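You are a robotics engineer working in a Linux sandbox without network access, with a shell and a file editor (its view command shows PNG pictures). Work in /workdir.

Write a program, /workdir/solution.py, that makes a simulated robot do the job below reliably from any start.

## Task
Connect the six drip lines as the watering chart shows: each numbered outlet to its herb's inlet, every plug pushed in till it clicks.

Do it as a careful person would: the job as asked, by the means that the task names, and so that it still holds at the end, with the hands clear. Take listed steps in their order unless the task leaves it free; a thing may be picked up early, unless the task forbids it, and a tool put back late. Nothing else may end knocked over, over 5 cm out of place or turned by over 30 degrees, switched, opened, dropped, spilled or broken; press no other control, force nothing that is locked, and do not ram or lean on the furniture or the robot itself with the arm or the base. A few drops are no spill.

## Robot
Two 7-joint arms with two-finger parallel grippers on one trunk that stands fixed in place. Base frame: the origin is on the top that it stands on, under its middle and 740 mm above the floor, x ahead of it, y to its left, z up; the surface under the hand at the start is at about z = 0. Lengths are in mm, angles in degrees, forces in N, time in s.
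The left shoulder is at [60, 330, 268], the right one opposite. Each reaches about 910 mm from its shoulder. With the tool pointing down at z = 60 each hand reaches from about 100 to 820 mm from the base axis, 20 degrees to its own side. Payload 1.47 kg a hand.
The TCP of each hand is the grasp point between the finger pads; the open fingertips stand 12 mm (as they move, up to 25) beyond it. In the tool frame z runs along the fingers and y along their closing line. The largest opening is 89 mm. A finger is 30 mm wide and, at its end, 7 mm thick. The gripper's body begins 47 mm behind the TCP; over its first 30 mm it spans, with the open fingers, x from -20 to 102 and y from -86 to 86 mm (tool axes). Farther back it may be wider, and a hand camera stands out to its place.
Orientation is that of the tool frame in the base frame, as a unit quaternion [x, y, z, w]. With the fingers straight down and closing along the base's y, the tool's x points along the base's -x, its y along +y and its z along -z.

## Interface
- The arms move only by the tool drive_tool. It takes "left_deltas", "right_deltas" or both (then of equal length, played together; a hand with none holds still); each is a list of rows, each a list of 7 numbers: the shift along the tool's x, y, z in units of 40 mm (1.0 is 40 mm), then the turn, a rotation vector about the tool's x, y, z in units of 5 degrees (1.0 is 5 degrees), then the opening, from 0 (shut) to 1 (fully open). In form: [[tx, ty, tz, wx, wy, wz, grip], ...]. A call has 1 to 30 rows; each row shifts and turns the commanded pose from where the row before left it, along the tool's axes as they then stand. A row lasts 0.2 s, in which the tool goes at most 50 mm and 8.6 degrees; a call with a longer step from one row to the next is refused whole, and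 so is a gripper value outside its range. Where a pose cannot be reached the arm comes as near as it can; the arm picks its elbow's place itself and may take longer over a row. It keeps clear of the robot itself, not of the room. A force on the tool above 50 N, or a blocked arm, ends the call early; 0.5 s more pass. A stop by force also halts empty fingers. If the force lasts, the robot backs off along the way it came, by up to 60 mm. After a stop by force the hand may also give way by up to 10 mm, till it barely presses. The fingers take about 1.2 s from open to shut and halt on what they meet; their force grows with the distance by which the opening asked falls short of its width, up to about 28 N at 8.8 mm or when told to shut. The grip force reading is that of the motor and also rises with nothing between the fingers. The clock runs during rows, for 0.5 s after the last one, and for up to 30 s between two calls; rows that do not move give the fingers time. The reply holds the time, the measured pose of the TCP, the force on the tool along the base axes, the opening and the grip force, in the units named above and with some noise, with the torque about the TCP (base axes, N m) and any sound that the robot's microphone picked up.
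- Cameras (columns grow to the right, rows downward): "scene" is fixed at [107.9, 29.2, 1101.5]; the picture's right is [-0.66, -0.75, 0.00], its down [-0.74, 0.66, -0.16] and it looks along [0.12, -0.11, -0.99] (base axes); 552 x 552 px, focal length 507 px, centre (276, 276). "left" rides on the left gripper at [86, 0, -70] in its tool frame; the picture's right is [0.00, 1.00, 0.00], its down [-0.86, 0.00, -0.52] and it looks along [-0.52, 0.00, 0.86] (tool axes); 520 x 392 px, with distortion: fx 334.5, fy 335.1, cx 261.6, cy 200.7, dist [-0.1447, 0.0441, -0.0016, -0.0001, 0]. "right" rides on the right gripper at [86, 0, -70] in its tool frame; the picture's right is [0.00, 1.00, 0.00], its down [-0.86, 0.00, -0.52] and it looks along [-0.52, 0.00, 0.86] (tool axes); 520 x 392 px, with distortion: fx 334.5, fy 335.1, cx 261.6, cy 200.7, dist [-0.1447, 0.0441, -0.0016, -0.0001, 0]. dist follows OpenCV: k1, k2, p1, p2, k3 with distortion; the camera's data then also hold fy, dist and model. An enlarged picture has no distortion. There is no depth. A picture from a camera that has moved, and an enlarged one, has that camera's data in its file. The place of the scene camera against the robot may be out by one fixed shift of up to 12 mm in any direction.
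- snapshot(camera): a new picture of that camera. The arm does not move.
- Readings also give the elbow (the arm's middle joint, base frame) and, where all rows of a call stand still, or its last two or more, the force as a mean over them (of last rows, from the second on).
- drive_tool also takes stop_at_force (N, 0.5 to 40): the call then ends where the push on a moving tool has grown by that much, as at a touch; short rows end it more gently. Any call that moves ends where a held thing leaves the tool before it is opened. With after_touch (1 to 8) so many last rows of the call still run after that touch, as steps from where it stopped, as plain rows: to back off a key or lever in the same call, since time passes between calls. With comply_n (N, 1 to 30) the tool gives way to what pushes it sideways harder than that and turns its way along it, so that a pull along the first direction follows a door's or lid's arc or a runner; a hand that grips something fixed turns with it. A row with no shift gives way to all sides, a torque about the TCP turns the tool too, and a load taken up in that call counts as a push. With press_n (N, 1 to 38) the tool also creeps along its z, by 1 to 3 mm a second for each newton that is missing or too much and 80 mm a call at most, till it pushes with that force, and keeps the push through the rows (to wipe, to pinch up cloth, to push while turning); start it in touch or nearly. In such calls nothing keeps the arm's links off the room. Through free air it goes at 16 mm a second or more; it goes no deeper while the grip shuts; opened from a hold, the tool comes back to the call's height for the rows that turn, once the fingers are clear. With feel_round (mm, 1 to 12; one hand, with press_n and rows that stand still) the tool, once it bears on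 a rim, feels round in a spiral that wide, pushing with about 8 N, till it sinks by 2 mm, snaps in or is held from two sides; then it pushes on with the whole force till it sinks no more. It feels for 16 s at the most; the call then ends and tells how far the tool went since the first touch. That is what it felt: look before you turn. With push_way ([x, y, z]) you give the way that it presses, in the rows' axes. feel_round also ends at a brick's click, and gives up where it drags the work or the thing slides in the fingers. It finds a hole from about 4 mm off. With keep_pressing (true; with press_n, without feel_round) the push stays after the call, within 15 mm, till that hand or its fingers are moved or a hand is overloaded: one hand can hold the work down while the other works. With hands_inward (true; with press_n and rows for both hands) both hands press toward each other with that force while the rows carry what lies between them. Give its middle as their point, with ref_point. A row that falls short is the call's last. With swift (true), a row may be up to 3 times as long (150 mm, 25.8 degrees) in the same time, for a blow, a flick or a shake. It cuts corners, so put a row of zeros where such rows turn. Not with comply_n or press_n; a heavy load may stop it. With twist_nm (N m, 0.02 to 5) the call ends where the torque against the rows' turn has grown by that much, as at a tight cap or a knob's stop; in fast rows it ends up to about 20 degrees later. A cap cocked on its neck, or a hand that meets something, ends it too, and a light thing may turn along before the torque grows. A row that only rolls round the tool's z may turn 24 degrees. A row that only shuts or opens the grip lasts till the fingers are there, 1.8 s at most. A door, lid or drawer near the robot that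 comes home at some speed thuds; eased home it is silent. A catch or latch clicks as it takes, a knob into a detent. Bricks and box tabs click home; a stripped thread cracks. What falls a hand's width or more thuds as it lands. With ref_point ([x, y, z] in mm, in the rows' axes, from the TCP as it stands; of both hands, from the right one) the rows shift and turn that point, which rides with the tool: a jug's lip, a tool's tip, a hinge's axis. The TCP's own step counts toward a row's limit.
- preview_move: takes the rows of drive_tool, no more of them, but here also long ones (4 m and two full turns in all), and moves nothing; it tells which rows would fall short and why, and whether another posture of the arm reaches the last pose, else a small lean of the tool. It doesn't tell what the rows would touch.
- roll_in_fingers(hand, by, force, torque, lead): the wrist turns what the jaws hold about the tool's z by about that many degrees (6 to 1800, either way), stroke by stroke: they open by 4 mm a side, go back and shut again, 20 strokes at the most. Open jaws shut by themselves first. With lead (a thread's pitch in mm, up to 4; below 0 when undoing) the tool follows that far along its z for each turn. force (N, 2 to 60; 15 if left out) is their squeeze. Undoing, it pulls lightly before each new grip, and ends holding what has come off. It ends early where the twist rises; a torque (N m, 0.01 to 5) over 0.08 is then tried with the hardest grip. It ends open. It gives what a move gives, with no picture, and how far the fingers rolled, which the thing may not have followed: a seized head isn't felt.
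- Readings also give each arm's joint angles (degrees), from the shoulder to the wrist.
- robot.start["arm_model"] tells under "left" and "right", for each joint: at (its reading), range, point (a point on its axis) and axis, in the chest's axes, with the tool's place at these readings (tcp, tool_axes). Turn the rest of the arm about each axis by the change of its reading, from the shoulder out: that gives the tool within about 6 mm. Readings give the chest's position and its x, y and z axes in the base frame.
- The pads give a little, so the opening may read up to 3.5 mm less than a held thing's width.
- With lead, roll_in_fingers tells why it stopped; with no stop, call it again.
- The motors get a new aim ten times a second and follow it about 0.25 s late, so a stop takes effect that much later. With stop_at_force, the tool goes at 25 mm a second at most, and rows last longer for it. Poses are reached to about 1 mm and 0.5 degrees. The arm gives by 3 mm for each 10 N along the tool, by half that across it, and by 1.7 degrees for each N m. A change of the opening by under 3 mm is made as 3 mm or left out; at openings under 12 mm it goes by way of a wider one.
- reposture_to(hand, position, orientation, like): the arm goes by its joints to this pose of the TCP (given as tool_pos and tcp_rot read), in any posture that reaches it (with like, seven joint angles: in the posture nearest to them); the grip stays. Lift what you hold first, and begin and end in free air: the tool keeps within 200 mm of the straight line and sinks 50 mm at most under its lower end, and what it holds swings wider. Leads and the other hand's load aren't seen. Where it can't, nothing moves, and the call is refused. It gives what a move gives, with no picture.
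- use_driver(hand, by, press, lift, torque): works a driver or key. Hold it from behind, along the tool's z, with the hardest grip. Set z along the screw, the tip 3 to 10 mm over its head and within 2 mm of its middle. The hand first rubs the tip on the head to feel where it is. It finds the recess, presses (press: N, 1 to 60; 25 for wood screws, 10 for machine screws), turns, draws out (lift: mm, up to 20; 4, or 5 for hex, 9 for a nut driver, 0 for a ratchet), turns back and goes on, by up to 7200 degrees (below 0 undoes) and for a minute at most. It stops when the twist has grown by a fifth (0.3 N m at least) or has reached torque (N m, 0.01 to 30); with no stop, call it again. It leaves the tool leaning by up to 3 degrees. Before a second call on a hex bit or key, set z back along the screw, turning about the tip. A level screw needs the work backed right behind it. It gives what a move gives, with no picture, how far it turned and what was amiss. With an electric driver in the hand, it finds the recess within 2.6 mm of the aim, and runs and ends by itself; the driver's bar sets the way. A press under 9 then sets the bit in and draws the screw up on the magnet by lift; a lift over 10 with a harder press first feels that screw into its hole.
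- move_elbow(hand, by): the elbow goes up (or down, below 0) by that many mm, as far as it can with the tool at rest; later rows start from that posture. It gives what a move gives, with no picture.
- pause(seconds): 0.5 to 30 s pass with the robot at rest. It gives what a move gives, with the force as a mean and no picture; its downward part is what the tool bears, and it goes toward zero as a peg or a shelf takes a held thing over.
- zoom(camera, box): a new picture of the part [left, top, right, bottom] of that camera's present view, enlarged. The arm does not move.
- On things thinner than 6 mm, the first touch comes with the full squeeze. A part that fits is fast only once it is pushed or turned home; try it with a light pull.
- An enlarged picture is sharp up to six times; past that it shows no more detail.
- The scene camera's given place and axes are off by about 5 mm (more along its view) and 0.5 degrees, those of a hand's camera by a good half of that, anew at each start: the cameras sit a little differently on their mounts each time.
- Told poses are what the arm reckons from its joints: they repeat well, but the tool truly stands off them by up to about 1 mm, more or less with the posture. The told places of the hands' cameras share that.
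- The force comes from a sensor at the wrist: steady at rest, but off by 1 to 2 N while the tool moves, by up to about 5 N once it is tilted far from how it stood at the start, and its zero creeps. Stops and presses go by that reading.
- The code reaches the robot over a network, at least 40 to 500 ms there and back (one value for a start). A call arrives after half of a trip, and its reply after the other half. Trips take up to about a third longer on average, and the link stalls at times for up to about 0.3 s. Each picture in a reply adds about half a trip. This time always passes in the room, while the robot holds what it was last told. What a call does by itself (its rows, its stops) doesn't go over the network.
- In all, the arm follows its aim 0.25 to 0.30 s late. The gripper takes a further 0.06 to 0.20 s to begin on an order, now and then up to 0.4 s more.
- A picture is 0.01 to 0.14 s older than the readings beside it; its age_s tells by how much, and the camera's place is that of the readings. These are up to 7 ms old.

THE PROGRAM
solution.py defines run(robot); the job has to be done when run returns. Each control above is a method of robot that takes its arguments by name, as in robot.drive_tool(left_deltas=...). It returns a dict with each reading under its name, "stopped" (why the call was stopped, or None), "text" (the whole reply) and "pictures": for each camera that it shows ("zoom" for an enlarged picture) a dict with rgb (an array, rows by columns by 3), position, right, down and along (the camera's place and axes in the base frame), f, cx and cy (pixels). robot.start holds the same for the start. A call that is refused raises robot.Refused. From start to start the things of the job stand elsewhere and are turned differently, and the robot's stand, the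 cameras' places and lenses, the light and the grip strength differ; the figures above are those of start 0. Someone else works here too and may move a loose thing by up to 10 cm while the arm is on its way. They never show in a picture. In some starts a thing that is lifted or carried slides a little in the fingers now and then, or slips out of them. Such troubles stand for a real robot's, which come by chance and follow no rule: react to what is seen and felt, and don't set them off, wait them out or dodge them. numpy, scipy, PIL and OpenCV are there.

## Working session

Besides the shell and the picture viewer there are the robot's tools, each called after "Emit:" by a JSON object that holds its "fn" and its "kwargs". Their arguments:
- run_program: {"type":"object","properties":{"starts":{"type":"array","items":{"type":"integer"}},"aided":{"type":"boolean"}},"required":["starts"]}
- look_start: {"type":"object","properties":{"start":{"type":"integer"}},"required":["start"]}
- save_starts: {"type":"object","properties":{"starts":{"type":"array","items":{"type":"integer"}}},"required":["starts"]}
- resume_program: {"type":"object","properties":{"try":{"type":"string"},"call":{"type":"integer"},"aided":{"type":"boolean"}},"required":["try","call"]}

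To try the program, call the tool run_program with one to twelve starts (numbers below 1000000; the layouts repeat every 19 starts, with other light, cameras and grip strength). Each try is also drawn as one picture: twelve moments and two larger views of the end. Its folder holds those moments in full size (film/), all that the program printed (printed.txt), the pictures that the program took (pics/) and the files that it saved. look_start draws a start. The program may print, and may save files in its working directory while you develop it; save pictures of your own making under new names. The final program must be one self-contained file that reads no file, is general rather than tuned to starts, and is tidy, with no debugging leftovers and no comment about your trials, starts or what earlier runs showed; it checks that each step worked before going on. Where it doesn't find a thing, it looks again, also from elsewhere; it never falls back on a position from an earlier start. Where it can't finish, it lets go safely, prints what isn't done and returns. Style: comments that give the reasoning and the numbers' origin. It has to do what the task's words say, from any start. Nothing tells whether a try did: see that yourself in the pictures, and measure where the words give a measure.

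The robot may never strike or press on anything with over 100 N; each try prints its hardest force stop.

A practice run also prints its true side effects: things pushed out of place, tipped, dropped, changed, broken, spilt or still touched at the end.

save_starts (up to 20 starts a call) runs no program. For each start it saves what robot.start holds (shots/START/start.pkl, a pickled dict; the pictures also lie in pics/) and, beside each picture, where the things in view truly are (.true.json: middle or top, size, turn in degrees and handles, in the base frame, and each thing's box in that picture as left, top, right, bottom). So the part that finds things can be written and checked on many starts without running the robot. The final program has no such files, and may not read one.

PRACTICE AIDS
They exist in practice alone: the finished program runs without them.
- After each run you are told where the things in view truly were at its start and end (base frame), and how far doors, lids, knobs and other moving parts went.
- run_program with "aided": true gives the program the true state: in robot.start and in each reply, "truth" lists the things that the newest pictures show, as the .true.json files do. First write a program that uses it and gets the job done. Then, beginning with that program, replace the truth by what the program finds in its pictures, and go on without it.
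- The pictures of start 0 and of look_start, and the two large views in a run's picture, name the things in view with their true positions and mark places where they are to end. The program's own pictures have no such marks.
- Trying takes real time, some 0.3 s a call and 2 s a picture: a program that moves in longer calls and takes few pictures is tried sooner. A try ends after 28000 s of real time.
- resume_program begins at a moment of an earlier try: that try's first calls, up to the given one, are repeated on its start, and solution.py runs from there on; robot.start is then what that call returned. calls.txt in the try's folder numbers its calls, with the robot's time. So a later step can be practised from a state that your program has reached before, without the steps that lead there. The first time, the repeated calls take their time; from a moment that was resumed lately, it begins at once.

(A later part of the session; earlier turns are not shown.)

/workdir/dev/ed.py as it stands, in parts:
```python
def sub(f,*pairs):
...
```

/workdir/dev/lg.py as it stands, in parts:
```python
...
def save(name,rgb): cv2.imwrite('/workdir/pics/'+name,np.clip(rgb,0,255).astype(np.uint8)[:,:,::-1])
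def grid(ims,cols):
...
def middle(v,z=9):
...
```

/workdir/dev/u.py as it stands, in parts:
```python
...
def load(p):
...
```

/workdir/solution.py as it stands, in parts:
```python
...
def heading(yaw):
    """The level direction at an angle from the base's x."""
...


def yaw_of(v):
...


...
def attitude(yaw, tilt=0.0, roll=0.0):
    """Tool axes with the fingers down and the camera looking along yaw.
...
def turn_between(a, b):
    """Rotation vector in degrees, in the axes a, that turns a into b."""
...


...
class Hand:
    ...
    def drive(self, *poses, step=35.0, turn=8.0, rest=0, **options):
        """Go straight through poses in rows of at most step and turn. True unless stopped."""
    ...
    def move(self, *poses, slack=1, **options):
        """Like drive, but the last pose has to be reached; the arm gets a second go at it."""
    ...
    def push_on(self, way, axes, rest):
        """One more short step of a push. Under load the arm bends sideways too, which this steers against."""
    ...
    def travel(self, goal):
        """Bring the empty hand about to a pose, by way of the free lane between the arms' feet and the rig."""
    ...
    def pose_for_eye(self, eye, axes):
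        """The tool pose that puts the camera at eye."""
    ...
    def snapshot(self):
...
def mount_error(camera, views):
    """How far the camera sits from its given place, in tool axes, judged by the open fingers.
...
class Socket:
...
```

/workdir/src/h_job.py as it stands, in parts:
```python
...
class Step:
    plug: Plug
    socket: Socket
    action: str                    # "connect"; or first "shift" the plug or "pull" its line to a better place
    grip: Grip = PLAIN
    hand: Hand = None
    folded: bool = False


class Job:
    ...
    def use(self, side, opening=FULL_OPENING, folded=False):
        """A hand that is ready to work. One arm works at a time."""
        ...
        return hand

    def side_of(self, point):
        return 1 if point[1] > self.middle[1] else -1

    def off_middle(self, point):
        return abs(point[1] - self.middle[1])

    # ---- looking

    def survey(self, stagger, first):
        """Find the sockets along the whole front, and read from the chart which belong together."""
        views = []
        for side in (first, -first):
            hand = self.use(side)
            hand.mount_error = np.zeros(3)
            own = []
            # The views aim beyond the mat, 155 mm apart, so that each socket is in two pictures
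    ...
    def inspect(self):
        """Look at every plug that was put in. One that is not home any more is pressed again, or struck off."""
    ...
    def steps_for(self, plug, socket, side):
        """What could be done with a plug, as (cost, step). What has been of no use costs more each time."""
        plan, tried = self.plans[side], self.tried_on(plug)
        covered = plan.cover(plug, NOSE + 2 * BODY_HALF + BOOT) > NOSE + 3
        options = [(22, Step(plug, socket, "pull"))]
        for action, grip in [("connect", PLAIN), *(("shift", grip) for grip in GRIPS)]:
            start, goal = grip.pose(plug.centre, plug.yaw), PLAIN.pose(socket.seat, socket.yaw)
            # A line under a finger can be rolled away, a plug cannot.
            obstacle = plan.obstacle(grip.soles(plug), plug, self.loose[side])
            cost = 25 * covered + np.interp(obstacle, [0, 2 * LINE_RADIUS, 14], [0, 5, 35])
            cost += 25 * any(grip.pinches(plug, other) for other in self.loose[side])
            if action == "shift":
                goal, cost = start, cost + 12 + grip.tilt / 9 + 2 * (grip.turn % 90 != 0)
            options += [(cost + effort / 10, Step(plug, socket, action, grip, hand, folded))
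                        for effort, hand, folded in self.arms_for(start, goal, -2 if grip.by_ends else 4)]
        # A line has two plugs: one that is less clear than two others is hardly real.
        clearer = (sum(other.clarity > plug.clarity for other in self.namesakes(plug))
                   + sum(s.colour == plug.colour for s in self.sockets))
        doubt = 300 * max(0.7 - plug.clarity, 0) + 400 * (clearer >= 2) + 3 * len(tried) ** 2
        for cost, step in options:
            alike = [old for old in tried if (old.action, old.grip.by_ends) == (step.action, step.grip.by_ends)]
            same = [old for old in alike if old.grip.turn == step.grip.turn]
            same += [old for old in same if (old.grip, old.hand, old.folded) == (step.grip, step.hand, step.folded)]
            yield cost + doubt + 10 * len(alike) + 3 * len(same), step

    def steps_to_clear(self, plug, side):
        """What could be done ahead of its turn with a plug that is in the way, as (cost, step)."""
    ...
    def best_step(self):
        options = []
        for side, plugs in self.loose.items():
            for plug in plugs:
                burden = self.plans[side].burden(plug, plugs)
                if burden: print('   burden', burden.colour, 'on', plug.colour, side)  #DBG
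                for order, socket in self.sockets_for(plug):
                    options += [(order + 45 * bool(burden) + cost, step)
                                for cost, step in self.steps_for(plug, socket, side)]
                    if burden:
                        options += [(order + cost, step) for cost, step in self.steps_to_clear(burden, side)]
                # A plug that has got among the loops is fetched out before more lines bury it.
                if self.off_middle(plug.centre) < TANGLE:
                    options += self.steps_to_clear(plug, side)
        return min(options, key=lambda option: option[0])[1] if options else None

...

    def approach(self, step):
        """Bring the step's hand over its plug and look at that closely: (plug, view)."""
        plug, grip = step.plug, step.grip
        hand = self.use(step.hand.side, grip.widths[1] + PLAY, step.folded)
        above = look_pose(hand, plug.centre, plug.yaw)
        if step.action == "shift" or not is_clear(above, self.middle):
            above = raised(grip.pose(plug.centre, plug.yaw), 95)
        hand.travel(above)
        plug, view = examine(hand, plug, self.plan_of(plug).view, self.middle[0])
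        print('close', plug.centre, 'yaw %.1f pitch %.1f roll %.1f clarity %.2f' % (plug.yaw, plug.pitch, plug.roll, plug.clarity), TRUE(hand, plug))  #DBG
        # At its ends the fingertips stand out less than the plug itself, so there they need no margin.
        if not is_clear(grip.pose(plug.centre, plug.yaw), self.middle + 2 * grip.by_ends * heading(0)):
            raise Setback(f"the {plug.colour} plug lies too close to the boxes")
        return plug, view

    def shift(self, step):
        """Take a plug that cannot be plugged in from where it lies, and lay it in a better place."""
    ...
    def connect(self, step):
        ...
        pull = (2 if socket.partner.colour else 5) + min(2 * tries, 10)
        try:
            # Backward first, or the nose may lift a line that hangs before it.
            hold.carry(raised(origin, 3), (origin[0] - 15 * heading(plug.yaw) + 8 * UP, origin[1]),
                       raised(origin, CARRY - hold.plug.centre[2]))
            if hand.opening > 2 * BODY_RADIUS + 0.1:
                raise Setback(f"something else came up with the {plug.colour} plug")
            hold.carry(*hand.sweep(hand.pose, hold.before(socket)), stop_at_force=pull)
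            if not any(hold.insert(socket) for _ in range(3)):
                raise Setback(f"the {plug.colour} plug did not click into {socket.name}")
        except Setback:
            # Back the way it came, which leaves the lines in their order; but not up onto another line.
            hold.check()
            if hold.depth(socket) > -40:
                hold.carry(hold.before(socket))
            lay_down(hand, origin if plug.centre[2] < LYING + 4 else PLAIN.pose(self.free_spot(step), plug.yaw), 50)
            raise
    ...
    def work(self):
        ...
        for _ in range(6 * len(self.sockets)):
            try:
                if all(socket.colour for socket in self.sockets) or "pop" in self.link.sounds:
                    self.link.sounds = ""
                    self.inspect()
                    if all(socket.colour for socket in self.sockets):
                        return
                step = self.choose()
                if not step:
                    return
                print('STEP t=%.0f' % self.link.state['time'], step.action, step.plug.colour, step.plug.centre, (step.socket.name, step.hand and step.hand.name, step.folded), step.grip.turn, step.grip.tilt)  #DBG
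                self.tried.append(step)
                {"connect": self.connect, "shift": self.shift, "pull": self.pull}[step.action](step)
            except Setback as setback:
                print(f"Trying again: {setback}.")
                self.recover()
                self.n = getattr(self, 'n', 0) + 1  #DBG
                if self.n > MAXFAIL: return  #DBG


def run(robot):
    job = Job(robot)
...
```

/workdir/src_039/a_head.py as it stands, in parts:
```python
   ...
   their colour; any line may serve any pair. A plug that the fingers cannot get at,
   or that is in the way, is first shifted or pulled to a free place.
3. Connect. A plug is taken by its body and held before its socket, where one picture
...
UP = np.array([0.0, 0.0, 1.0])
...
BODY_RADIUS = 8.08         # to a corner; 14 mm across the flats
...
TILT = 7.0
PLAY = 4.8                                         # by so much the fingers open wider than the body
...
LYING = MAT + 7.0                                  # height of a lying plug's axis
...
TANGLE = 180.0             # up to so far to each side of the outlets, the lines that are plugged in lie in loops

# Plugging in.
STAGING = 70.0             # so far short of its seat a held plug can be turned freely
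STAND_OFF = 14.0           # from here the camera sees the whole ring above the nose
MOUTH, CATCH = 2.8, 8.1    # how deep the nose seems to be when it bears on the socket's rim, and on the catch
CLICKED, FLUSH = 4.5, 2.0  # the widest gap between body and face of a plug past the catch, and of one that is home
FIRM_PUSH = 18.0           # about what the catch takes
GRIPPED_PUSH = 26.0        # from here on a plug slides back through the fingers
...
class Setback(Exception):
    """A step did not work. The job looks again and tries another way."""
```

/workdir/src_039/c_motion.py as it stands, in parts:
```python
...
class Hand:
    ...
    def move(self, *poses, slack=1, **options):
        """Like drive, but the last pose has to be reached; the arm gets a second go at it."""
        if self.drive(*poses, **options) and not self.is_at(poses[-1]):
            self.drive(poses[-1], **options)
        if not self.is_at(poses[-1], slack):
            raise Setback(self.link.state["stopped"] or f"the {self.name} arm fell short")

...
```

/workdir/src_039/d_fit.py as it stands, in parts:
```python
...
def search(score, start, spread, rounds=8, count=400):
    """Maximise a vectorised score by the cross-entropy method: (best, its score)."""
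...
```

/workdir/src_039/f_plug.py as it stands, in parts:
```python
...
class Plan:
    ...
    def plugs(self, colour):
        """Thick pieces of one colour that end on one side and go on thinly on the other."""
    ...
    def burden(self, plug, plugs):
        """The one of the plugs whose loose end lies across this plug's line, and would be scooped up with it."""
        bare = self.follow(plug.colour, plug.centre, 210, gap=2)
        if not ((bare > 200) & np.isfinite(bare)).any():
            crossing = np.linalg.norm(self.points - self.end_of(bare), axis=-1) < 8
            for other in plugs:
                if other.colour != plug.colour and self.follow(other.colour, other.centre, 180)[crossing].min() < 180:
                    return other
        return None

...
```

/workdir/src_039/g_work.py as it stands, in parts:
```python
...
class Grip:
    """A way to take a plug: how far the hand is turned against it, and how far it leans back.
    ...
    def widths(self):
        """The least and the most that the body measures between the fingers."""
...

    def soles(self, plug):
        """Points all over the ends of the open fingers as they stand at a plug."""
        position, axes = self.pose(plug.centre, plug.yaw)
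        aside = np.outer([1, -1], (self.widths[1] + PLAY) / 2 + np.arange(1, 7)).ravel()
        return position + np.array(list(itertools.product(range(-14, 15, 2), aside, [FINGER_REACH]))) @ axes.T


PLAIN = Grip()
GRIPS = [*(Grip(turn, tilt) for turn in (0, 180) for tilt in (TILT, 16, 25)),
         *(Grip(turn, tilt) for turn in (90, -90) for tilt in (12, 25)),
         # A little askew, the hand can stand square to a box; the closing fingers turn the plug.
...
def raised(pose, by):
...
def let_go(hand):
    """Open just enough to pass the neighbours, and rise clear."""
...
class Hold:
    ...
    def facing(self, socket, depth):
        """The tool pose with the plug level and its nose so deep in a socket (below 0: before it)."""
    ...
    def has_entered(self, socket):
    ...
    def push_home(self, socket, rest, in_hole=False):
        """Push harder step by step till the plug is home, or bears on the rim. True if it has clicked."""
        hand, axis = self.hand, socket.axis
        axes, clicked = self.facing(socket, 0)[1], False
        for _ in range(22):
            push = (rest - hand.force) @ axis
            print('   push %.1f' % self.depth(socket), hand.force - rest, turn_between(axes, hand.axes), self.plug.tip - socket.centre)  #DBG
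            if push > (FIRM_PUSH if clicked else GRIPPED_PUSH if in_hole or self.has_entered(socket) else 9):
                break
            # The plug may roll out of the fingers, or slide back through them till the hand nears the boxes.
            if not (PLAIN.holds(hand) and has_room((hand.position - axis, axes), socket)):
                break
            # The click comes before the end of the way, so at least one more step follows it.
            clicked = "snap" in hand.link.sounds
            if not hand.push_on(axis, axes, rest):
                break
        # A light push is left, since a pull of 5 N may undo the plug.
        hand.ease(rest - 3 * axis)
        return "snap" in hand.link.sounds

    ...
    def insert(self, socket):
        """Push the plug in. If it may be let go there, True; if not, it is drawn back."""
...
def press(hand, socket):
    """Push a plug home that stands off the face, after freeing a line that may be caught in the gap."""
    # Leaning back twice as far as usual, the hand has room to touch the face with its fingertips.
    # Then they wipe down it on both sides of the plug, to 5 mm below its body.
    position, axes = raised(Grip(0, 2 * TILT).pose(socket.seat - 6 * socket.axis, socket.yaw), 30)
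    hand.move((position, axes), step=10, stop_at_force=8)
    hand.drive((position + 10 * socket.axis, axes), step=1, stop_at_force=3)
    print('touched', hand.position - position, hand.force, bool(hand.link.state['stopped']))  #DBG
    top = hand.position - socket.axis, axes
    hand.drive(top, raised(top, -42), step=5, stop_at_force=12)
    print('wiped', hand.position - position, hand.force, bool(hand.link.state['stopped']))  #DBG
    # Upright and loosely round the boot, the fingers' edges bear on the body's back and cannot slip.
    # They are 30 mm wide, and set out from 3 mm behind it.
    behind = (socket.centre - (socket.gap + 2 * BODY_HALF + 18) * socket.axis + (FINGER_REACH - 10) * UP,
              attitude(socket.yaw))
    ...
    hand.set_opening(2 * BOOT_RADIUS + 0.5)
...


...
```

View /workdir/pics/a.png

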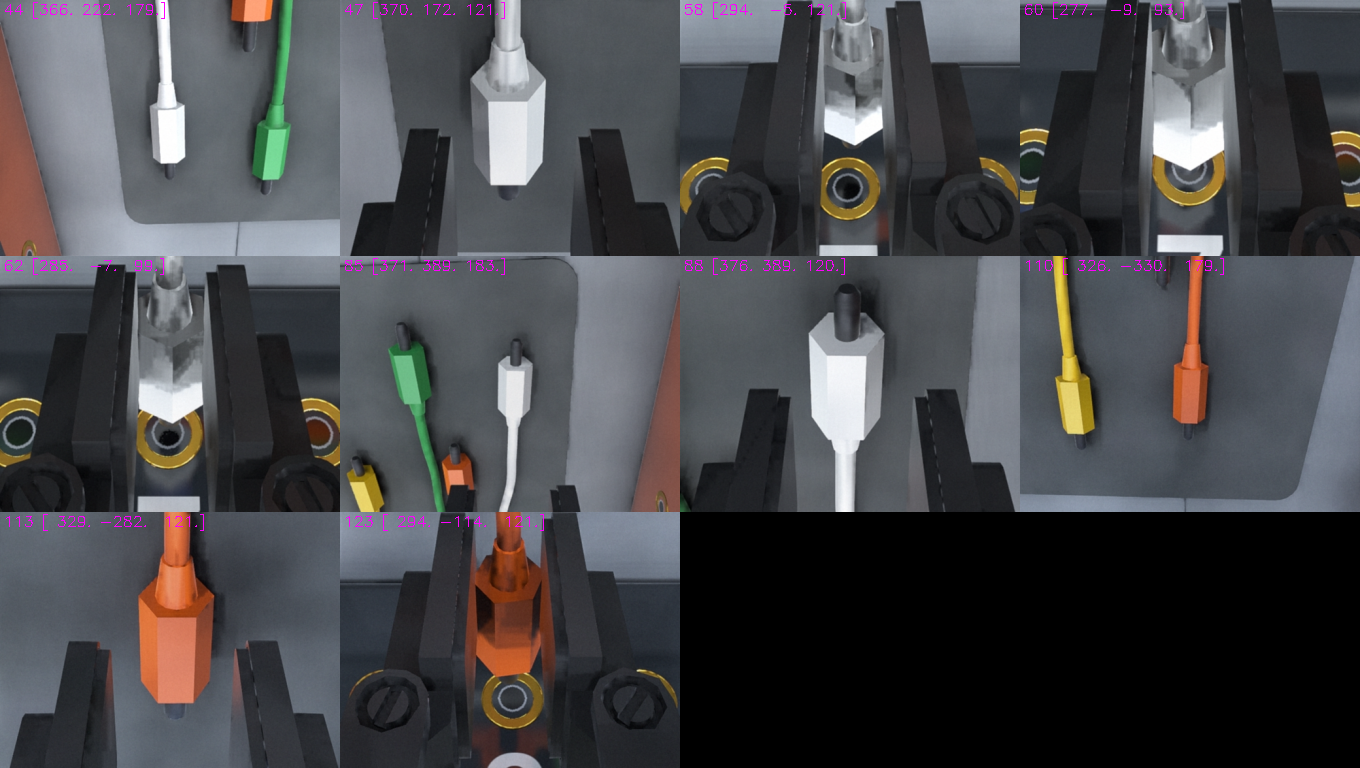

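```bash
cd /workdir; cat dev/inhand.py; cat > /tmp/t.py <<'E'
import re,glob,numpy as np,collections
np.set_printoptions(precision=1,suppress=True,linewidth=200)
n=lambda s:np.array([float(v) for v in s.split()])
D=collections.defaultdict(list)
for f in sorted(glob.glob('/workdir/runs/03[029]*/printed.txt')):
    for l in open(f):
        if 'STEP' in l: col=l.split()[4]; first=True
        if (m:=re.search(r'\[(\d+)\] in hand \[(.*?)\] tip \[(.*?)\] yaw (\S+) pitch (\S+).*clarity (\S+) opening (\S+) true \[(.*?)\] tilt (\d+)',l)) and first:
            first=False; D[col].append([*n(m[2]),*n(m[8]),*(n(m[2])+n(m[8])),float(m[5])])
            if abs(n(m[8])[0])>2.5 or abs(float(m[5]))>4: print(f[14:26],col,l.strip()[:150])
for c,a in D.items(): a=np.array(a); print(c,len(a),'move',a[:,:3].std(0),'err after',a[:,3:6].mean(0),a[:,3:6].std(0),'err before',a[:,6:9].mean(0),a[:,6:9].std(0),'pitch',a[:,9].std().round(1))
E
python3 /tmp/t.py
```

```text
exec(open('/workdir/dev/lg.py').read())
import re
def cases(pat):
    for d in sorted(glob.glob('/workdir/runs/'+pat)):
        L=getlog(d.split('/')[-1])
        for l in open(d+'/printed.txt'):
            if 'STEP' in l: col=l.split()[4]
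            if 'in hand' in l:
                i=int(l[1:l.index(']')]); h=L[i][1]['camera']; s=state_before(L,i)
                p=np.array(s[h+'_tool_pos']); R=Rotation.from_quat(s[h+'_tcp_rot']).as_matrix()
                m=[np.array(re.findall(r'-?\d+\.\d*',x.split('mount')[1]),float) for x in open(d+'/printed.txt') if 'mount' in x][h=='left']
                v=View(pic(L[i]),R@m)
                local = (GRIP_BACK * heading(0) - GRIP_UP * UP) @ attitude(0, TILT)
                yield d.split('/')[-1],i,v,Plug(col,p+R@local,R@(heading(0)@attitude(0,TILT))),s[h+'_opening']
030_start107 blue [293] in hand [1.4 0.9 0. ] tip [ 1.3  0.3 -1.8] yaw -1.4 pitch -4.1 roll 3.3 clarity 2.09 opening 16.0 true [-0.1 -0.7 -0.7] tilt 90
030_start113 blue [282] in hand [0.7 0.7 0.1] tip [0.6 0.1 2.3] yaw -1.3 pitch 5.1 roll 5.2 clarity 2.10 opening 16.0 true [-1.1 -0.9  0. ] tilt 92
030_start117 white [47] in hand [-0.3  0.2 -2.7] tip [-0.4 -0.8 -4.6] yaw -2.4 pitch -4.5 roll 21.3 clarity 2.93 opening 14.8 true [-1.2 -1.2 -0.3] tilt 87
030_start126 orange [525] in hand [0.6 1.  0.2] tip [ 0.3  0.4 -3.8] yaw -1.4 pitch -9.1 roll 5.0 clarity 2.30 opening 16.0 true [-0.1 -0.7 -1. ] tilt 86
032_start119 yellow [539] in hand [-2.1 -0.1  2.4] tip [-2.5  0.7  6.6] yaw 1.7 pitch 9.5 roll 21.2 clarity 2.02 opening 14.1 true [ 3.7  0.6 -3.2] tilt 109
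032_start122 red [602] in hand [-0.8  0.1  0.2] tip [-0.9 -0.7 -1.6] yaw -1.9 pitch -4.1 roll 2.4 clarity 1.94 opening 16.0 true [-0.6 -0.9 -0.5] tilt 90
032_start123 blue [542] in hand [-1.2  0.4 -0.4] tip [-1.3 -0.3 -3. ] yaw -1.5 pitch -6.0 roll 0.3 clarity 2.30 opening 16.0 true [ 0.5  0.8 -1.5] tilt 85
032_start123 yellow [679] in hand [ 0.1 -0.   3.4] tip [-0.1  0.2  0.3] yaw 0.6 pitch -7.0 roll -26.5 clarity 2.11 opening 13.9 true [ 0.8  1.8 -3.7] tilt 108
039_start129 white [120] in hand [-4.5 -0.1  1. ] tip [-4.5  0.1  1.7] yaw 0.6 pitch 1.4 roll -1.9 clarity 2.08 opening 15.2 true [ 2.6 -0.2 -2. ] tilt 90
039_start133 orange [446] in hand [ 0.4 -0.1  0.7] tip [ 0.3  0.8 -1.1] yaw 2.1 pitch -4.2 roll -25.7 clarity 2.70 opening 14.4 true [-0.7 -0.3 -0. ] tilt 85
orange 70 move [1.2 0.3 0.4] err after [-0.2 -0.3 -0.1] [0.9 0.4 0.7] err before [-0.4 -0.1  0. ] [1.  0.4 0.9] pitch 1.6
green 69 move [0.9 0.3 0.7] err after [-0.3 -0.2 -0. ] [0.8 0.5 0.5] err before [-0.5  0.  -0.1] [1.1 0.5 1. ] pitch 0.8
yellow 72 move [1.1 0.3 0.6] err after [-0.2 -0.2 -0.1] [0.9 0.5 0.8] err before [-0.4 -0.1 -0.1] [1.  0.5 0.6] pitch 1.7
blue 72 move [1.  0.3 0.4] err after [-0.3 -0.2 -0.1] [0.9 0.5 0.6] err before [-0.6 -0.  -0.1] [1.  0.5 0.7] pitch 1.2
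red 72 move [1.  0.3 0.3] err after [-0.2 -0.2 -0.1] [0.6 0.5 0.6] err before [-0.5 -0.1  0. ] [1.  0.5 0.7] pitch 1.0
white 7 move [1.9 0.4 1.1] err after [-0.1 -0.7 -0.4] [1.3 0.4 0.9] err before [-0.7 -0.4 -0.6] [1.1 0.6 1.1] pitch 2.1
```

```bash
cd /workdir; python3 - <<'E'
exec(open('/workdir/dev/ed.py').read())
sub('a_head.py', "CLICKED, FLUSH = 4.5, 2.0", "CLICKED, FLUSH = 4.5, 1.3",
"\n# Plugging in.", "OVERHANG = 50.0            # and so far out from the face they hang in the air, above whatever lies there\n\n# Plugging in.",
"is first shifted or pulled to a free place.", "is first shifted, pulled or raked to a free place.")
sub('g_work.py',
'''    def soles(self, plug):''', '''    def meets(self, plug, socket):
        """Whether the open fingers would come down on a plug in that socket. Up there they are 14 mm thick."""
        position, axes = self.pose(plug.centre, plug.yaw)
        along, aside, _ = np.abs((socket.seat - np.outer([-8, 8, 20], socket.axis) - position) @ axes).T - BODY_RADIUS
        return bool(((along < 15) & (aside < (self.widths[1] + PLAY) / 2 + 14)).any())

    def soles(self, plug):''',
('''        axes, clicked = self.facing(socket, 0)[1], False''', '''            # The plug may roll out'''),
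'''        axes, home = self.facing(socket, 0)[1], False
        for _ in range(22):
            push, depth, clicked = (rest - hand.force) @ axis, self.depth(socket), "snap" in hand.link.sounds
            print('   push %.1f' % self.depth(socket), hand.force - rest, turn_between(axes, hand.axes), self.plug.tip - socket.centre)  #DBG
            if push > (FIRM_PUSH if home else GRIPPED_PUSH if in_hole or clicked or self.has_entered(socket) else 9):
                break
''',
('''            # The click comes before the end''', '''        # A light push is left'''),
'''            if not hand.push_on(axis, axes, rest):
                break
            # The click comes some 3 mm before the end of the way, so the push goes on till the plug stands.
            home = clicked and self.depth(socket) < depth + 0.7
''')
sub('h_job.py',
('''    action: str   ''', '''    grip: Grip = PLAIN'''), '''    action: str                    # "connect"; or first "shift", "pull" or "rake" the plug to a better place
''',
'''    folded: bool = False
''', '''    folded: bool = False
    blame: float = 1.0             # how much a failure of this step speaks against trying it again
''',
'''        options = [(22, Step(plug, socket, "pull"))]
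''', '''        options = [(22, Step(plug, socket, "pull"))]
        if self.is_overhung(plug):
            options.append((28, Step(plug, socket, "rake")))
''',
'''            start, goal = grip.pose(plug.centre, plug.yaw), PLAIN.pose(socket.seat, socket.yaw)
''', '''            if any(other.colour and grip.meets(plug, other) for other in self.sockets):
                continue
            start, goal = grip.pose(plug.centre, plug.yaw), PLAIN.pose(socket.seat, socket.yaw)
''',
"yield cost + doubt + 10 * len(alike) + 3 * len(same), step", "yield cost + doubt + sum(10 * old.blame for old in alike) + sum(3 * old.blame for old in same), step",
'''    # ---- looking
''', '''    def is_overhung(self, plug):
        return plug.centre[0] > self.middle[0] - OVERHANG

    # ---- looking
''',
('''                # A plug that has got among the loops''', '''                    options += self.steps_to_clear(plug, side)'''),
'''                # A plug that has got among the loops or under the sockets is fetched out before more lines bury it.
                if self.off_middle(plug.centre) < TANGLE or self.is_overhung(plug):
''',
'''    def approach(self, step):''', '''    def rake(self, step):
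        """Drag a plug away from the boxes under the shut fingertips, which fit between the seated plugs."""
        plug = step.plug
        # On its body if there is room, or else on its line.
        for spot in plug.centre - np.outer([0, 10, 25, 40], plug.axis):
            if all(abs(spot[1] - socket.centre[1]) > 26 for socket in self.sockets if socket.colour):
                break
        else:
            raise Setback(f"the {plug.colour} plug lies under other plugs")
        hand = self.use(self.side_of(spot), 0)
        pose = WIPING.pose(np.minimum(spot + 6 * heading(0), [self.middle[0] - 19, np.inf, LYING]), 0)
        hand.travel(raised(pose, 80))
        hand.move(raised(pose, 22), step=10, stop_at_force=8)
        hand.drive(pose, step=2.5, stop_at_force=4)
        print('rake', hand.position - pose[0], hand.force)  #DBG
        hand.shift(-OVERHANG * heading(0), step=5, press_n=5, stop_at_force=10)
        print('raked', hand.position - pose[0], hand.force, hand.link.state['stopped'])  #DBG
        hand.shift(20 * UP)
        let_go(hand)

    def approach(self, step):''',
'''            if not any(hold.insert(socket) for _ in range(3)):''', '''            step.blame = 0.5       # the plug has got this far, so it lay well enough
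            if not any(hold.insert(socket) for _ in range(3)):''',
'''                if not step:
                    return''', '''                if not step:
                    break''',
'''{"connect": self.connect, "shift": self.shift, "pull": self.pull}[step.action](step)''', '''getattr(self, step.action)(step)''',
'''return  #DBG

''', '''return  #DBG
        self.inspect()

''')
sub('g_work.py', "PLAIN = Grip()\n", "PLAIN = Grip()\nWIPING = Grip(0, 2 * TILT)         # leaning back so far, the hand has room to touch the face with its fingertips\n",
('''    # Leaning back twice as far as usual''', '''    hand.move((position, axes), step=10, stop_at_force=8)'''),
'''    # The fingertips find the face, and wipe down it on both sides of the plug, to 5 mm below its body.
    position, axes = raised(WIPING.pose(socket.seat - 6 * socket.axis, socket.yaw), 30)
''')
sub('f_plug.py', "axis=-1) < 8\n", "axis=-1) < 20\n")
E
sh dev/build.sh
cat > dev/mkgo.py <<'E'
# dev/mkgo.py y:colour ... : harness that surveys anew, takes these sockets as filled, and goes on with the job
import sys
F={int(a.split(':')[0]):a.split(':')[1] for a in sys.argv[1:]}
mid=int(input())
open('/workdir/dev/t_go.py','w').write(f'''
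def _survey(self, stagger, first):
    for side in (1, -1):
        hand = self.use(side); own = []
        for y in (535, 380, 225, 70):
            aim = np.array([440, side * y, 230]); yaw = side * max(side * yaw_of(aim - hand.foot) + 5, 0)
            hand.travel(hand.pose_for_eye(aim - 200 * heading(yaw), attitude(yaw, 22))); own.append(hand.snapshot())
        hand.mount_error = mount_error(hand.camera, own); print('mount', hand.mount_error)
    ys = [390, 290, 190, 90, 54, 18, -18, -54, -90, -190, -290, -390]
    S = self.sockets = [Socket(np.array([439.5, {mid} + y, 42.3]), heading(0), f'socket {{{mid} + y}}', abs(y) < 100) for y in ys]
    for a, b in ((3, 1), (4, 9), (5, 0), (6, 11), (7, 2), (8, 10)): S[a].partner, S[b].partner = S[b], S[a]
    for s in S: s.colour = {F}.get(int(s.centre[1]))
    self.middle = np.array([439.5, {mid}, 42.3])
Job.survey = _survey
''')
E
echo -60 | python3 dev/mkgo.py 230:yellow 130:orange 30:yellow -6:green -42:white -78:blue -114:orange -150:red -250:green -350:red -450:blue; cat src/*.py dev/rec.py dev/t_go.py > solution.py; awk '$2>1040 && $2<1130' runs/040_start141/calls.txt | tr '\n' ';' | sed 's/ s drive_tool/d/g'
```

```text
undefined set() set()
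unused {'rake', 'connect'}
long [] lines 1730
592 1041.9d;593 1043.4d;594 1043.6 s zoom;595 1049.7d;596 1051.0 s reposture_to;597 1052.9 s reposture_to;598 1054.9 s reposture_to;599 1056.7 s reposture_to;600 1058.5 s reposture_to;601 1060.8d;602 1061.0 s zoom;603 1061.2 s zoom;604 1063.8d;605 1066.1d;606 1066.2 s zoom;607 1066.5 s zoom;608 1073.6d;609 1073.7 s zoom;610 1074.2 s preview_move;611 1077.4d;612 1077.5 s zoom;613 1079.5d;614 1080.4d;615 1081.9d;616 1088.4d;617 1088.7 s zoom;618 1089.0 s zoom;619 1091.5d;620 1093.9d;621 1094.1 s zoom;622 1094.3 s zoom;623 1097.1d;624 1101.7d;625 1101.9 s zoom;626 1105.6d;627 1108.2d;628 1109.2d;629 1111.2d;630 1115.0d;631 1116.8d;632 1118.1d;633 1119.6d;634 1122.9d;635 1123.1 s zoom;636 1123.4 s zoom;637 1126.0d;638 1128.3d;639 1128.4 s zoom;640 1128.6 s zoom;
```

```bash
cd /workdir; python3 - <<'E'
exec(open('/workdir/dev/ed.py').read())
sub('h_job.py', '''getattr(self, step.action)(step)''', '''{"connect": self.connect, "shift": self.shift, "pull": self.pull, "rake": self.rake}[step.action](step)''')
E
sh dev/build.sh; cat src/*.py dev/rec.py dev/t_go.py > solution.py
```

```text
undefined set() set()
unused set()
long [] lines 1730
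```

Emit:
{"fn": "resume_program", "kwargs": {"try": "040_start141", "call": 607, "aided": true}}

```text
start 141: the program ran to its end; ended at 1820 s after 409 calls; force stops 0; side effects: none; picture: runs/041_start141/film.png
truly, at the start (base frame, mm): red drip line middle [213.0, -107.0, 5.0]; red plug middle [206.0, 200.0, 9.0], turned -104.0 degrees; red plug middle [219.0, -414.0, 9.0], turned -44.0 degrees; blue drip line middle [243.0, -25.0, 5.0]; blue plug middle [240.0, 282.0, 9.0], turned -136.0 degrees; blue plug middle [246.0, -333.0, 9.0], turned -100.0 degrees; yellow drip line middle [276.0, -93.0, 5.0]; yellow plug middle [278.0, 215.0, 9.0], turned -44.0 degrees; yellow plug middle [273.0, -400.0, 9.0], turned -112.0 degrees; green drip line middle [318.0, -14.0, 5.0]; green plug middle [319.0, 293.0, 9.0], turned -77.0 degrees; green plug middle [317.0, -321.0, 9.0], turned -78.0 degrees; orange drip line middle [332.0, -85.0, 5.0]; orange plug middle [334.0, 222.0, 9.0], turned -41.0 degrees; orange plug middle [330.0, -392.0, 9.0], turned -110.0 degrees; white drip line middle [370.0, -25.0, 5.0]
truly, at the end (base frame, mm): red drip line middle [278.0, -229.0, 18.0]; red plug middle [428.0, -150.0, 42.0], turned -41.0 degrees; red plug middle [428.0, -350.0, 42.0], turned -104.0 degrees; blue drip line middle [354.0, -201.0, 29.0]; blue plug middle [428.0, -78.0, 42.0], turned 102.0 degrees; blue plug middle [428.0, -449.0, 42.0], turned -116.0 degrees; yellow drip line middle [345.0, 57.0, 23.0]; yellow plug middle [427.0, 230.0, 42.0], turned 90.0 degrees; yellow plug middle [428.0, 30.0, 42.0], turned 77.0 degrees; green drip line middle [317.0, -79.0, 21.0]; green plug middle [428.0, -6.0, 41.0], turned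 85.0 degrees; green plug middle [428.0, -250.0, 42.0], turned 143.0 degrees; orange drip line middle [315.0, -23.0, 21.0]; orange plug middle [428.0, 129.0, 42.0], turned 92.0 degrees; orange plug middle [428.0, -114.0, 42.0], turned 95.0 degrees; white drip line middle [327.0, -12.0, 19.0]
```

```bash
cd /workdir; grep -vE "   p|hop|seated|loose -1" $(ls -d runs/0* | tail -1)/printed.txt | cut -c1-170 | head -70
```

```text
[13] mount [ 3.7 -1.1 -1.2]
[22] mount [ 1.1 -0.9 -5. ]
[26] loose 1 w(427,193|72 0.94 0)
[30] STEP t=1111 pull white [427. 193.   9.] ('socket 330', None, False) 0 7.0
[30] Trying again: the fingers fit nowhere round the white line.
[34] loose 1 w(427,193|72 0.91 0)
[38] STEP t=1122 rake white [427. 193.   9.] ('socket 330', None, False) 0 7.0
[42] rake [-0.1 -0.1  7.6] [0.8 0.4 1.1]
[43] raked [-40.6  -0.6  -0.1] [ 1.5  0.1 -0.2] stopped in row 10 (left hand): the force on the tool changed by as much as was asked; the commanded pose now lies on the r
[49] loose 1 w(425,194|72 0.94 0)
[53] STEP t=1154 pull white [425. 194.   9.] ('socket 330', None, False) 0 7.0
[53] Trying again: the fingers fit nowhere round the white line.
[57] loose 1 w(424,192|72 0.93 0)
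[61] STEP t=1165 rake white [424. 192.   9.] ('socket 330', None, False) 0 7.0
[65] rake [ 0.2 -0.7  8.4] [0.7 0.6 0.4]
[66] raked [-44.4  -0.3  -0.4] [5.9 0.9 4.5] None
[72] loose 1 w(422,195|72 0.96 0)
[76] STEP t=1196 pull white [422. 195.   9.] ('socket 330', None, False) 0 7.0
[76] Trying again: the fingers fit nowhere round the white line.
[80] loose 1 w(422,195|72 0.96 0)
[84] STEP t=1208 rake white [422. 195.   9.] ('socket 330', None, False) 0 7.0
[88] rake [0.5 0.5 8.5] [1.1 0.7 1.7]
[89] raked [-13.7   0.3   5.5] [1.5 0.3 0.2] stopped in row 5 (left hand): the force on the tool changed by as much as was asked; the commanded pose now lies on the row's
[95] loose 1 w(423,195|72 0.96 0)
[99] STEP t=1239 pull white [423. 195.   9.] ('socket 330', None, False) 0 7.0
[99] Trying again: the fingers fit nowhere round the white line.
[103] loose 1 w(423,195|72 0.95 0)
[107] STEP t=1250 rake white [423. 195.   9.] ('socket 330', None, False) 0 7.0
[111] rake [ 0.6 -0.3  8.5] [-0.3  1.2  3.5]
[112] raked [-40.2  -2.1  -1.2] [-7.6  7.7 19.7] stopped in row 10 (left hand): the force on the tool changed by as much as was asked; the commanded pose now lies on the 
[115] settle left False [ 167.3   23.6 -134.8  161.7   20.2   28.4 -166.4] [-12.9 274.9 551. ]
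[126] loose 1 w(421,195|72 0.96 0)
[130] STEP t=1299 pull white [421. 195.   9.] ('socket 330', None, False) 0 7.0
[130] Trying again: the fingers fit nowhere round the white line.
[134] loose 1 w(422,195|72 0.95 0)
[138] STEP t=1310 rake white [422. 195.   9.] ('socket 330', None, False) 0 7.0
[142] rake [0.2 0.1 8.9] [1.3 0.3 0.7]
[143] raked [-44.    0.   -0.4] [5.9 0.9 5.2] None
[149] loose 1 w(420,196|72 0.96 0)
[153] STEP t=1343 pull white [420. 196.   9.] ('socket 330', None, False) 0 7.0
[153] Trying again: the fingers fit nowhere round the white line.
[157] loose 1 w(420,196|72 0.97 0)
[161] STEP t=1355 rake white [420. 196.   9.] ('socket 330', None, False) 0 7.0
[165] rake [-0.2  0.4  8.9] [1.1 0.9 1.3]
[166] raked [-24.3  -0.8   4.3] [ 0.8  0.3 -0.6] stopped in row 8 (left hand): the force on the tool changed by as much as was asked; the commanded pose now lies on the r
[172] loose 1 w(418,195|72 0.97 0)
[176] STEP t=1388 pull white [418. 195.   9.] ('socket 330', None, False) 0 7.0
[176] Trying again: the fingers fit nowhere round the white line.
[180] loose 1 w(418,195|72 0.97 0)
[184] STEP t=1398 rake white [418. 195.   9.] ('socket 330', None, False) 0 7.0
[188] rake [ 0.2 -0.2  9.9] [1.2 0.7 0.3]
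[189] raked [-44.5  -0.6  -0.4] [3.2 0.2 2.7] None
[195] loose 1 w(417,196|72 0.97 0)
[199] STEP t=1430 pull white [417. 196.   9.] ('socket 330', None, False) 0 7.0
[199] Trying again: the fingers fit nowhere round the white line.
[203] loose 1 w(417,196|72 0.97 0)
[207] STEP t=1441 rake white [417. 196.   9.] ('socket 330', None, False) 0 7.0
[211] rake [-0.1  0.  10.1] [0.5 0.5 0.8]
[212] raked [-46.6  -0.1  -0.1] [1.3 0.4 0.4] None
[218] loose 1 w(412,197|72 0.95 0)
[222] STEP t=1473 pull white [412. 197.   9.] ('socket 330', None, False) 0 7.0
[222] Trying again: the fingers fit nowhere round the white line.
[226] loose 1 w(412,197|72 0.95 0)
[230] STEP t=1484 rake white [412. 197.   9.] ('socket 330', None, False) 0 7.0
[234] rake [ 0.1  0.1 10.4] [0.6 0.2 1.2]
[235] raked [-47.6   0.1  -0.4] [0.9 0.5 0.9] None
[241] loose 1 w(408,199|80 0.96 0)
[245] STEP t=1515 pull white [408. 199.   9.] ('socket 330', None, False) 0 7.0
[245] Trying again: the fingers fit nowhere round the white line.
[246] settle left False [ 52.5 -69.6 -32.8 135.5 -32.  107.4 -60.7] [-75.1 552.9 412. ]
```

```bash
cd /workdir; awk -F'[][]' '$2>=246' runs/041_start141/printed.txt | grep -vE "   p|hop|seated|loose -1|pull|nowhere|rake " | cut -c1-130 | head -30; python3 - <<'E'
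exec(open('/workdir/dev/lg.py').read())
P=[p for p in pickle.load(open('/workdir/runs/041_start141/plans.pkl','rb')) if p[1]==1]
ims=[cv2.resize(np.transpose(cv2.imdecode(p[3],1),(1,0,2))[::-1,::-1][:230,230:620],None,fx=1.8,fy=1.8) for p in (P[0],P[-1])]
save('a.png',grid(ims,2))
E
```

```text
[246] settle left False [ 52.5 -69.6 -32.8 135.5 -32.  107.4 -60.7] [-75.1 552.9 412. ]
[250] loose 1 w(408,198|80 0.96 0)
[259] raked [-46.2  -0.5  -0.3] [2.2 0.3 2.1] None
[265] loose 1 w(406,199|80 0.96 0)
[273] loose 1 w(406,199|80 0.97 0)
[282] raked [-16.2   0.3   7.5] [0.8 0.3 0.2] stopped in row 6 (left hand): the force on the tool changed by as much as was asked;
[288] loose 1 w(407,199|80 0.95 0)
[296] loose 1 w(407,199|80 0.93 0)
[305] raked [-45.6   0.7  -0.1] [1.7 1.7 4.9] None
[311] loose 1 w(409,198|80 0.95 0)
[319] loose 1 w(410,198|72 0.93 0)
[328] raked [-46.8  -0.1   0.4] [ 0.9 -0.3  0.4] None
[334] loose 1 w(406,199|80 0.97 0)
[342] loose 1 w(406,199|80 0.96 0)
[351] raked [-44.9  -0.1  -0.4] [ 5.5 -0.5  5.7] None
[357] loose 1 w(405,199|80 0.97 0)
[362] settle left False [ 51.8 -69.1 -32.4 135.5 -31.5 107.  -61.1] [-77. 550. 414.]
[366] loose 1 w(405,199|80 0.97 0)
[375] raked [-45.3  -0.5  -0.5] [3.8 1.3 4.4] None
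[381] loose 1 w(405,199|80 0.95 0)
[389] loose 1 w(404,199|80 0.97 0)
[398] raked [-44.5  -0.6  -0.4] [4.1 0.3 4.3] None
[404] loose 1 w(405,199|80 0.97 0)
[409] Not done: no plug is home in socket 330, socket 230, socket 130, socket 30, socket -6, socket -42, socket -78, socket -114, 
```

View /workdir/pics/a.png

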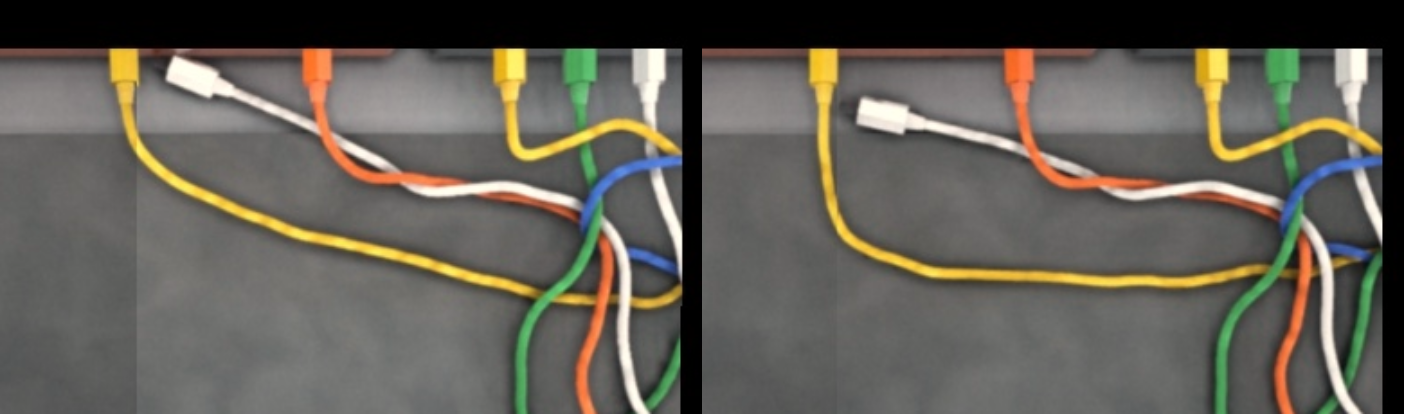

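```bash
cd /workdir; python3 - <<'E'
exec(open('/workdir/dev/ed.py').read())
sub('a_head.py', "is first shifted, pulled or raked to a free place.", "is first shifted or pulled to a free place.")
sub('h_job.py', ''', "rake": self.rake}''', '}',
('    def rake(self, step):', '    def approach(self, step):'), '',
'''        if self.is_overhung(plug):
            options.append((28, Step(plug, socket, "rake")))
''', '',
('    def is_overhung', '    # ---- looking'), '',
'self.is_overhung(plug)', 'plug.centre[0] > self.middle[0] - OVERHANG',
'''"shift", "pull" or "rake" the plug to a better place''', '''"shift" the plug or "pull" its line to a better place''')
E
sh dev/build.sh; echo -60 | python3 dev/mkgo.py -6:green -42:white -114:orange; cat src/*.py dev/rec.py dev/t_go.py > solution.py; awk '$2>400 && $2<530' runs/040_start141/calls.txt | tr '\n' ';' | sed 's/ s drive_tool/d/g'
```

```text
undefined set() set()
unused set()
long [] lines 1707
211 400.5d;212 403.0d;213 403.9d;214 405.2d;215 406.9d;216 419.0d;217 420.5d;218 420.7 s zoom;219 421.9d;220 423.8d;221 424.9d;222 426.1d;223 427.1d;224 428.3d;225 429.4d;226 430.4d;227 431.6d;228 432.6d;229 433.8d;230 434.7d;231 435.6d;232 437.1d;233 438.6d;234 438.7 s zoom;235 445.3d;236 445.4 s zoom;237 445.7 s zoom;238 448.4d;239 450.7d;240 450.8 s zoom;241 451.1 s zoom;242 456.9d;243 457.1 s zoom;244 457.6 s preview_move;245 461.0d;246 461.1 s zoom;247 462.8d;248 465.4d;249 466.4d;250 467.8d;251 469.5d;252 487.2d;253 488.7d;254 488.9 s zoom;255 490.2d;256 492.1d;257 493.2d;258 494.3d;259 495.4d;260 496.5d;261 497.6d;262 498.7d;263 499.8d;264 500.9d;265 502.0d;266 503.8d;267 505.3d;268 505.5 s zoom;269 512.2d;270 512.4 s zoom;271 512.6 s zoom;272 515.1d;273 517.4d;274 517.6 s zoom;275 517.8 s zoom;276 522.4d;277 523.5 s reposture_to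;278 525.3 s reposture_to;279 527.2 s reposture_to;280 528.7 s reposture_to;
```

Emit:
{"fn": "resume_program", "kwargs": {"try": "040_start141", "call": 241, "aided": true}}

```text
start 141: the program ran to its end; ended at 1228 s after 450 calls; force stops 0; side effects: none; picture: runs/042_start141/film.png
truly, at the start (base frame, mm): red drip line middle [213.0, -107.0, 5.0]; red plug middle [206.0, 200.0, 9.0], turned -104.0 degrees; red plug middle [219.0, -414.0, 9.0], turned -44.0 degrees; blue drip line middle [243.0, -25.0, 5.0]; blue plug middle [240.0, 282.0, 9.0], turned -136.0 degrees; blue plug middle [246.0, -333.0, 9.0], turned -100.0 degrees; yellow drip line middle [276.0, -93.0, 5.0]; yellow plug middle [278.0, 215.0, 9.0], turned -44.0 degrees; yellow plug middle [273.0, -400.0, 9.0], turned -112.0 degrees; green drip line middle [318.0, -14.0, 5.0]; green plug middle [319.0, 293.0, 9.0], turned -77.0 degrees; green plug middle [317.0, -321.0, 9.0], turned -78.0 degrees; orange drip line middle [332.0, -85.0, 5.0]; orange plug middle [334.0, 222.0, 9.0], turned -41.0 degrees; orange plug middle [330.0, -392.0, 9.0], turned -110.0 degrees; white drip line middle [370.0, -25.0, 5.0]
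truly, at the end (base frame, mm): red drip line middle [286.0, -223.0, 16.0]; red plug middle [428.0, -150.0, 42.0], turned 68.0 degrees; red plug middle [428.0, -350.0, 42.0], turned 179.0 degrees; blue drip line middle [355.0, -197.0, 31.0]; blue plug middle [428.0, -78.0, 42.0], turned 115.0 degrees; blue plug middle [428.0, -449.0, 42.0], turned 86.0 degrees; yellow drip line middle [342.0, 39.0, 24.0]; yellow plug middle [428.0, 230.0, 42.0], turned 91.0 degrees; yellow plug middle [428.0, 30.0, 42.0], turned 77.0 degrees; green drip line middle [313.0, -92.0, 20.0]; green plug middle [428.0, -6.0, 41.0], turned 83.0 degrees; green plug middle [428.0, -250.0, 42.0], turned 153.0 degrees; orange drip line middle [316.0, -15.0, 27.0]; orange plug middle [428.0, 130.0, 42.0], turned 90.0 degrees; orange plug middle [428.0, -114.0, 42.0], turned 95.0 degrees; white drip line middle [353.0, 82.0, 29.0]
```

```bash
cd /workdir; grep -E "STEP|Trying|Looking|Stopped|done|All six|Error|pop|corrected|touched|lodged|thud|shift" $(ls -d runs/0* | tail -1)/printed.txt | cut -c1-150 | head -50
```

```text
[30] STEP t=496 connect orange [391. 188.   9.] ('socket 130', 'left', False) 0 7.0
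[74] STEP t=562 pull white [417. 197.   9.] ('socket 330', None, False) 0 7.0
[81] shift [-87.  55.   0.] length 44 drawn [0. 0. 0.]
[92] STEP t=602 connect yellow [ 273. -398.    9.] ('socket 30', 'right', False) 0 7.0
[127] STEP t=669 connect blue [240. 281.   9.] ('socket -78', 'left', True) 0 7.0
[175] STEP t=755 connect red [206. 200.   9.] ('socket -150', 'left', False) 0 7.0
[214] STEP t=826 connect green [ 325. -320.    9.] ('socket -250', 'right', False) 0 7.0
[249] STEP t=880 connect red [ 219. -434.    9.] ('socket -350', 'right', True) 0 7.0
[298] STEP t=959 connect yellow [281. 208.   9.] ('socket 230', 'left', False) 0 7.0
[334] STEP t=1013 connect white [364. 249.   9.] ('socket 330', 'left', False) 0 7.0
[367] STEP t=1066 pull blue [ 244. -316.    9.] ('socket -450', None, False) 0 7.0
[380] shift [ 26. -58.   0.] length 52 drawn [ 0. 60.  0.]
[397] STEP t=1126 connect blue [ 265. -359.    9.] ('socket -450', 'right', True) 0 7.0
[450] All six lines are connected as the chart shows.
```

```bash
cd /workdir; python3 - <<'E'
exec(open('/workdir/dev/ed.py').read())
sub('c_motion.py', '''raise Setback(self.link.state["stopped"] or f"the {self.name} arm fell short")''', '''raise Setback(f"the {self.name} arm " + ("was held up" if self.link.state["stopped"] else "fell short"))''')
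E
sh dev/build.sh
```

```text
undefined set() set()
unused set()
long [] lines 1707
```

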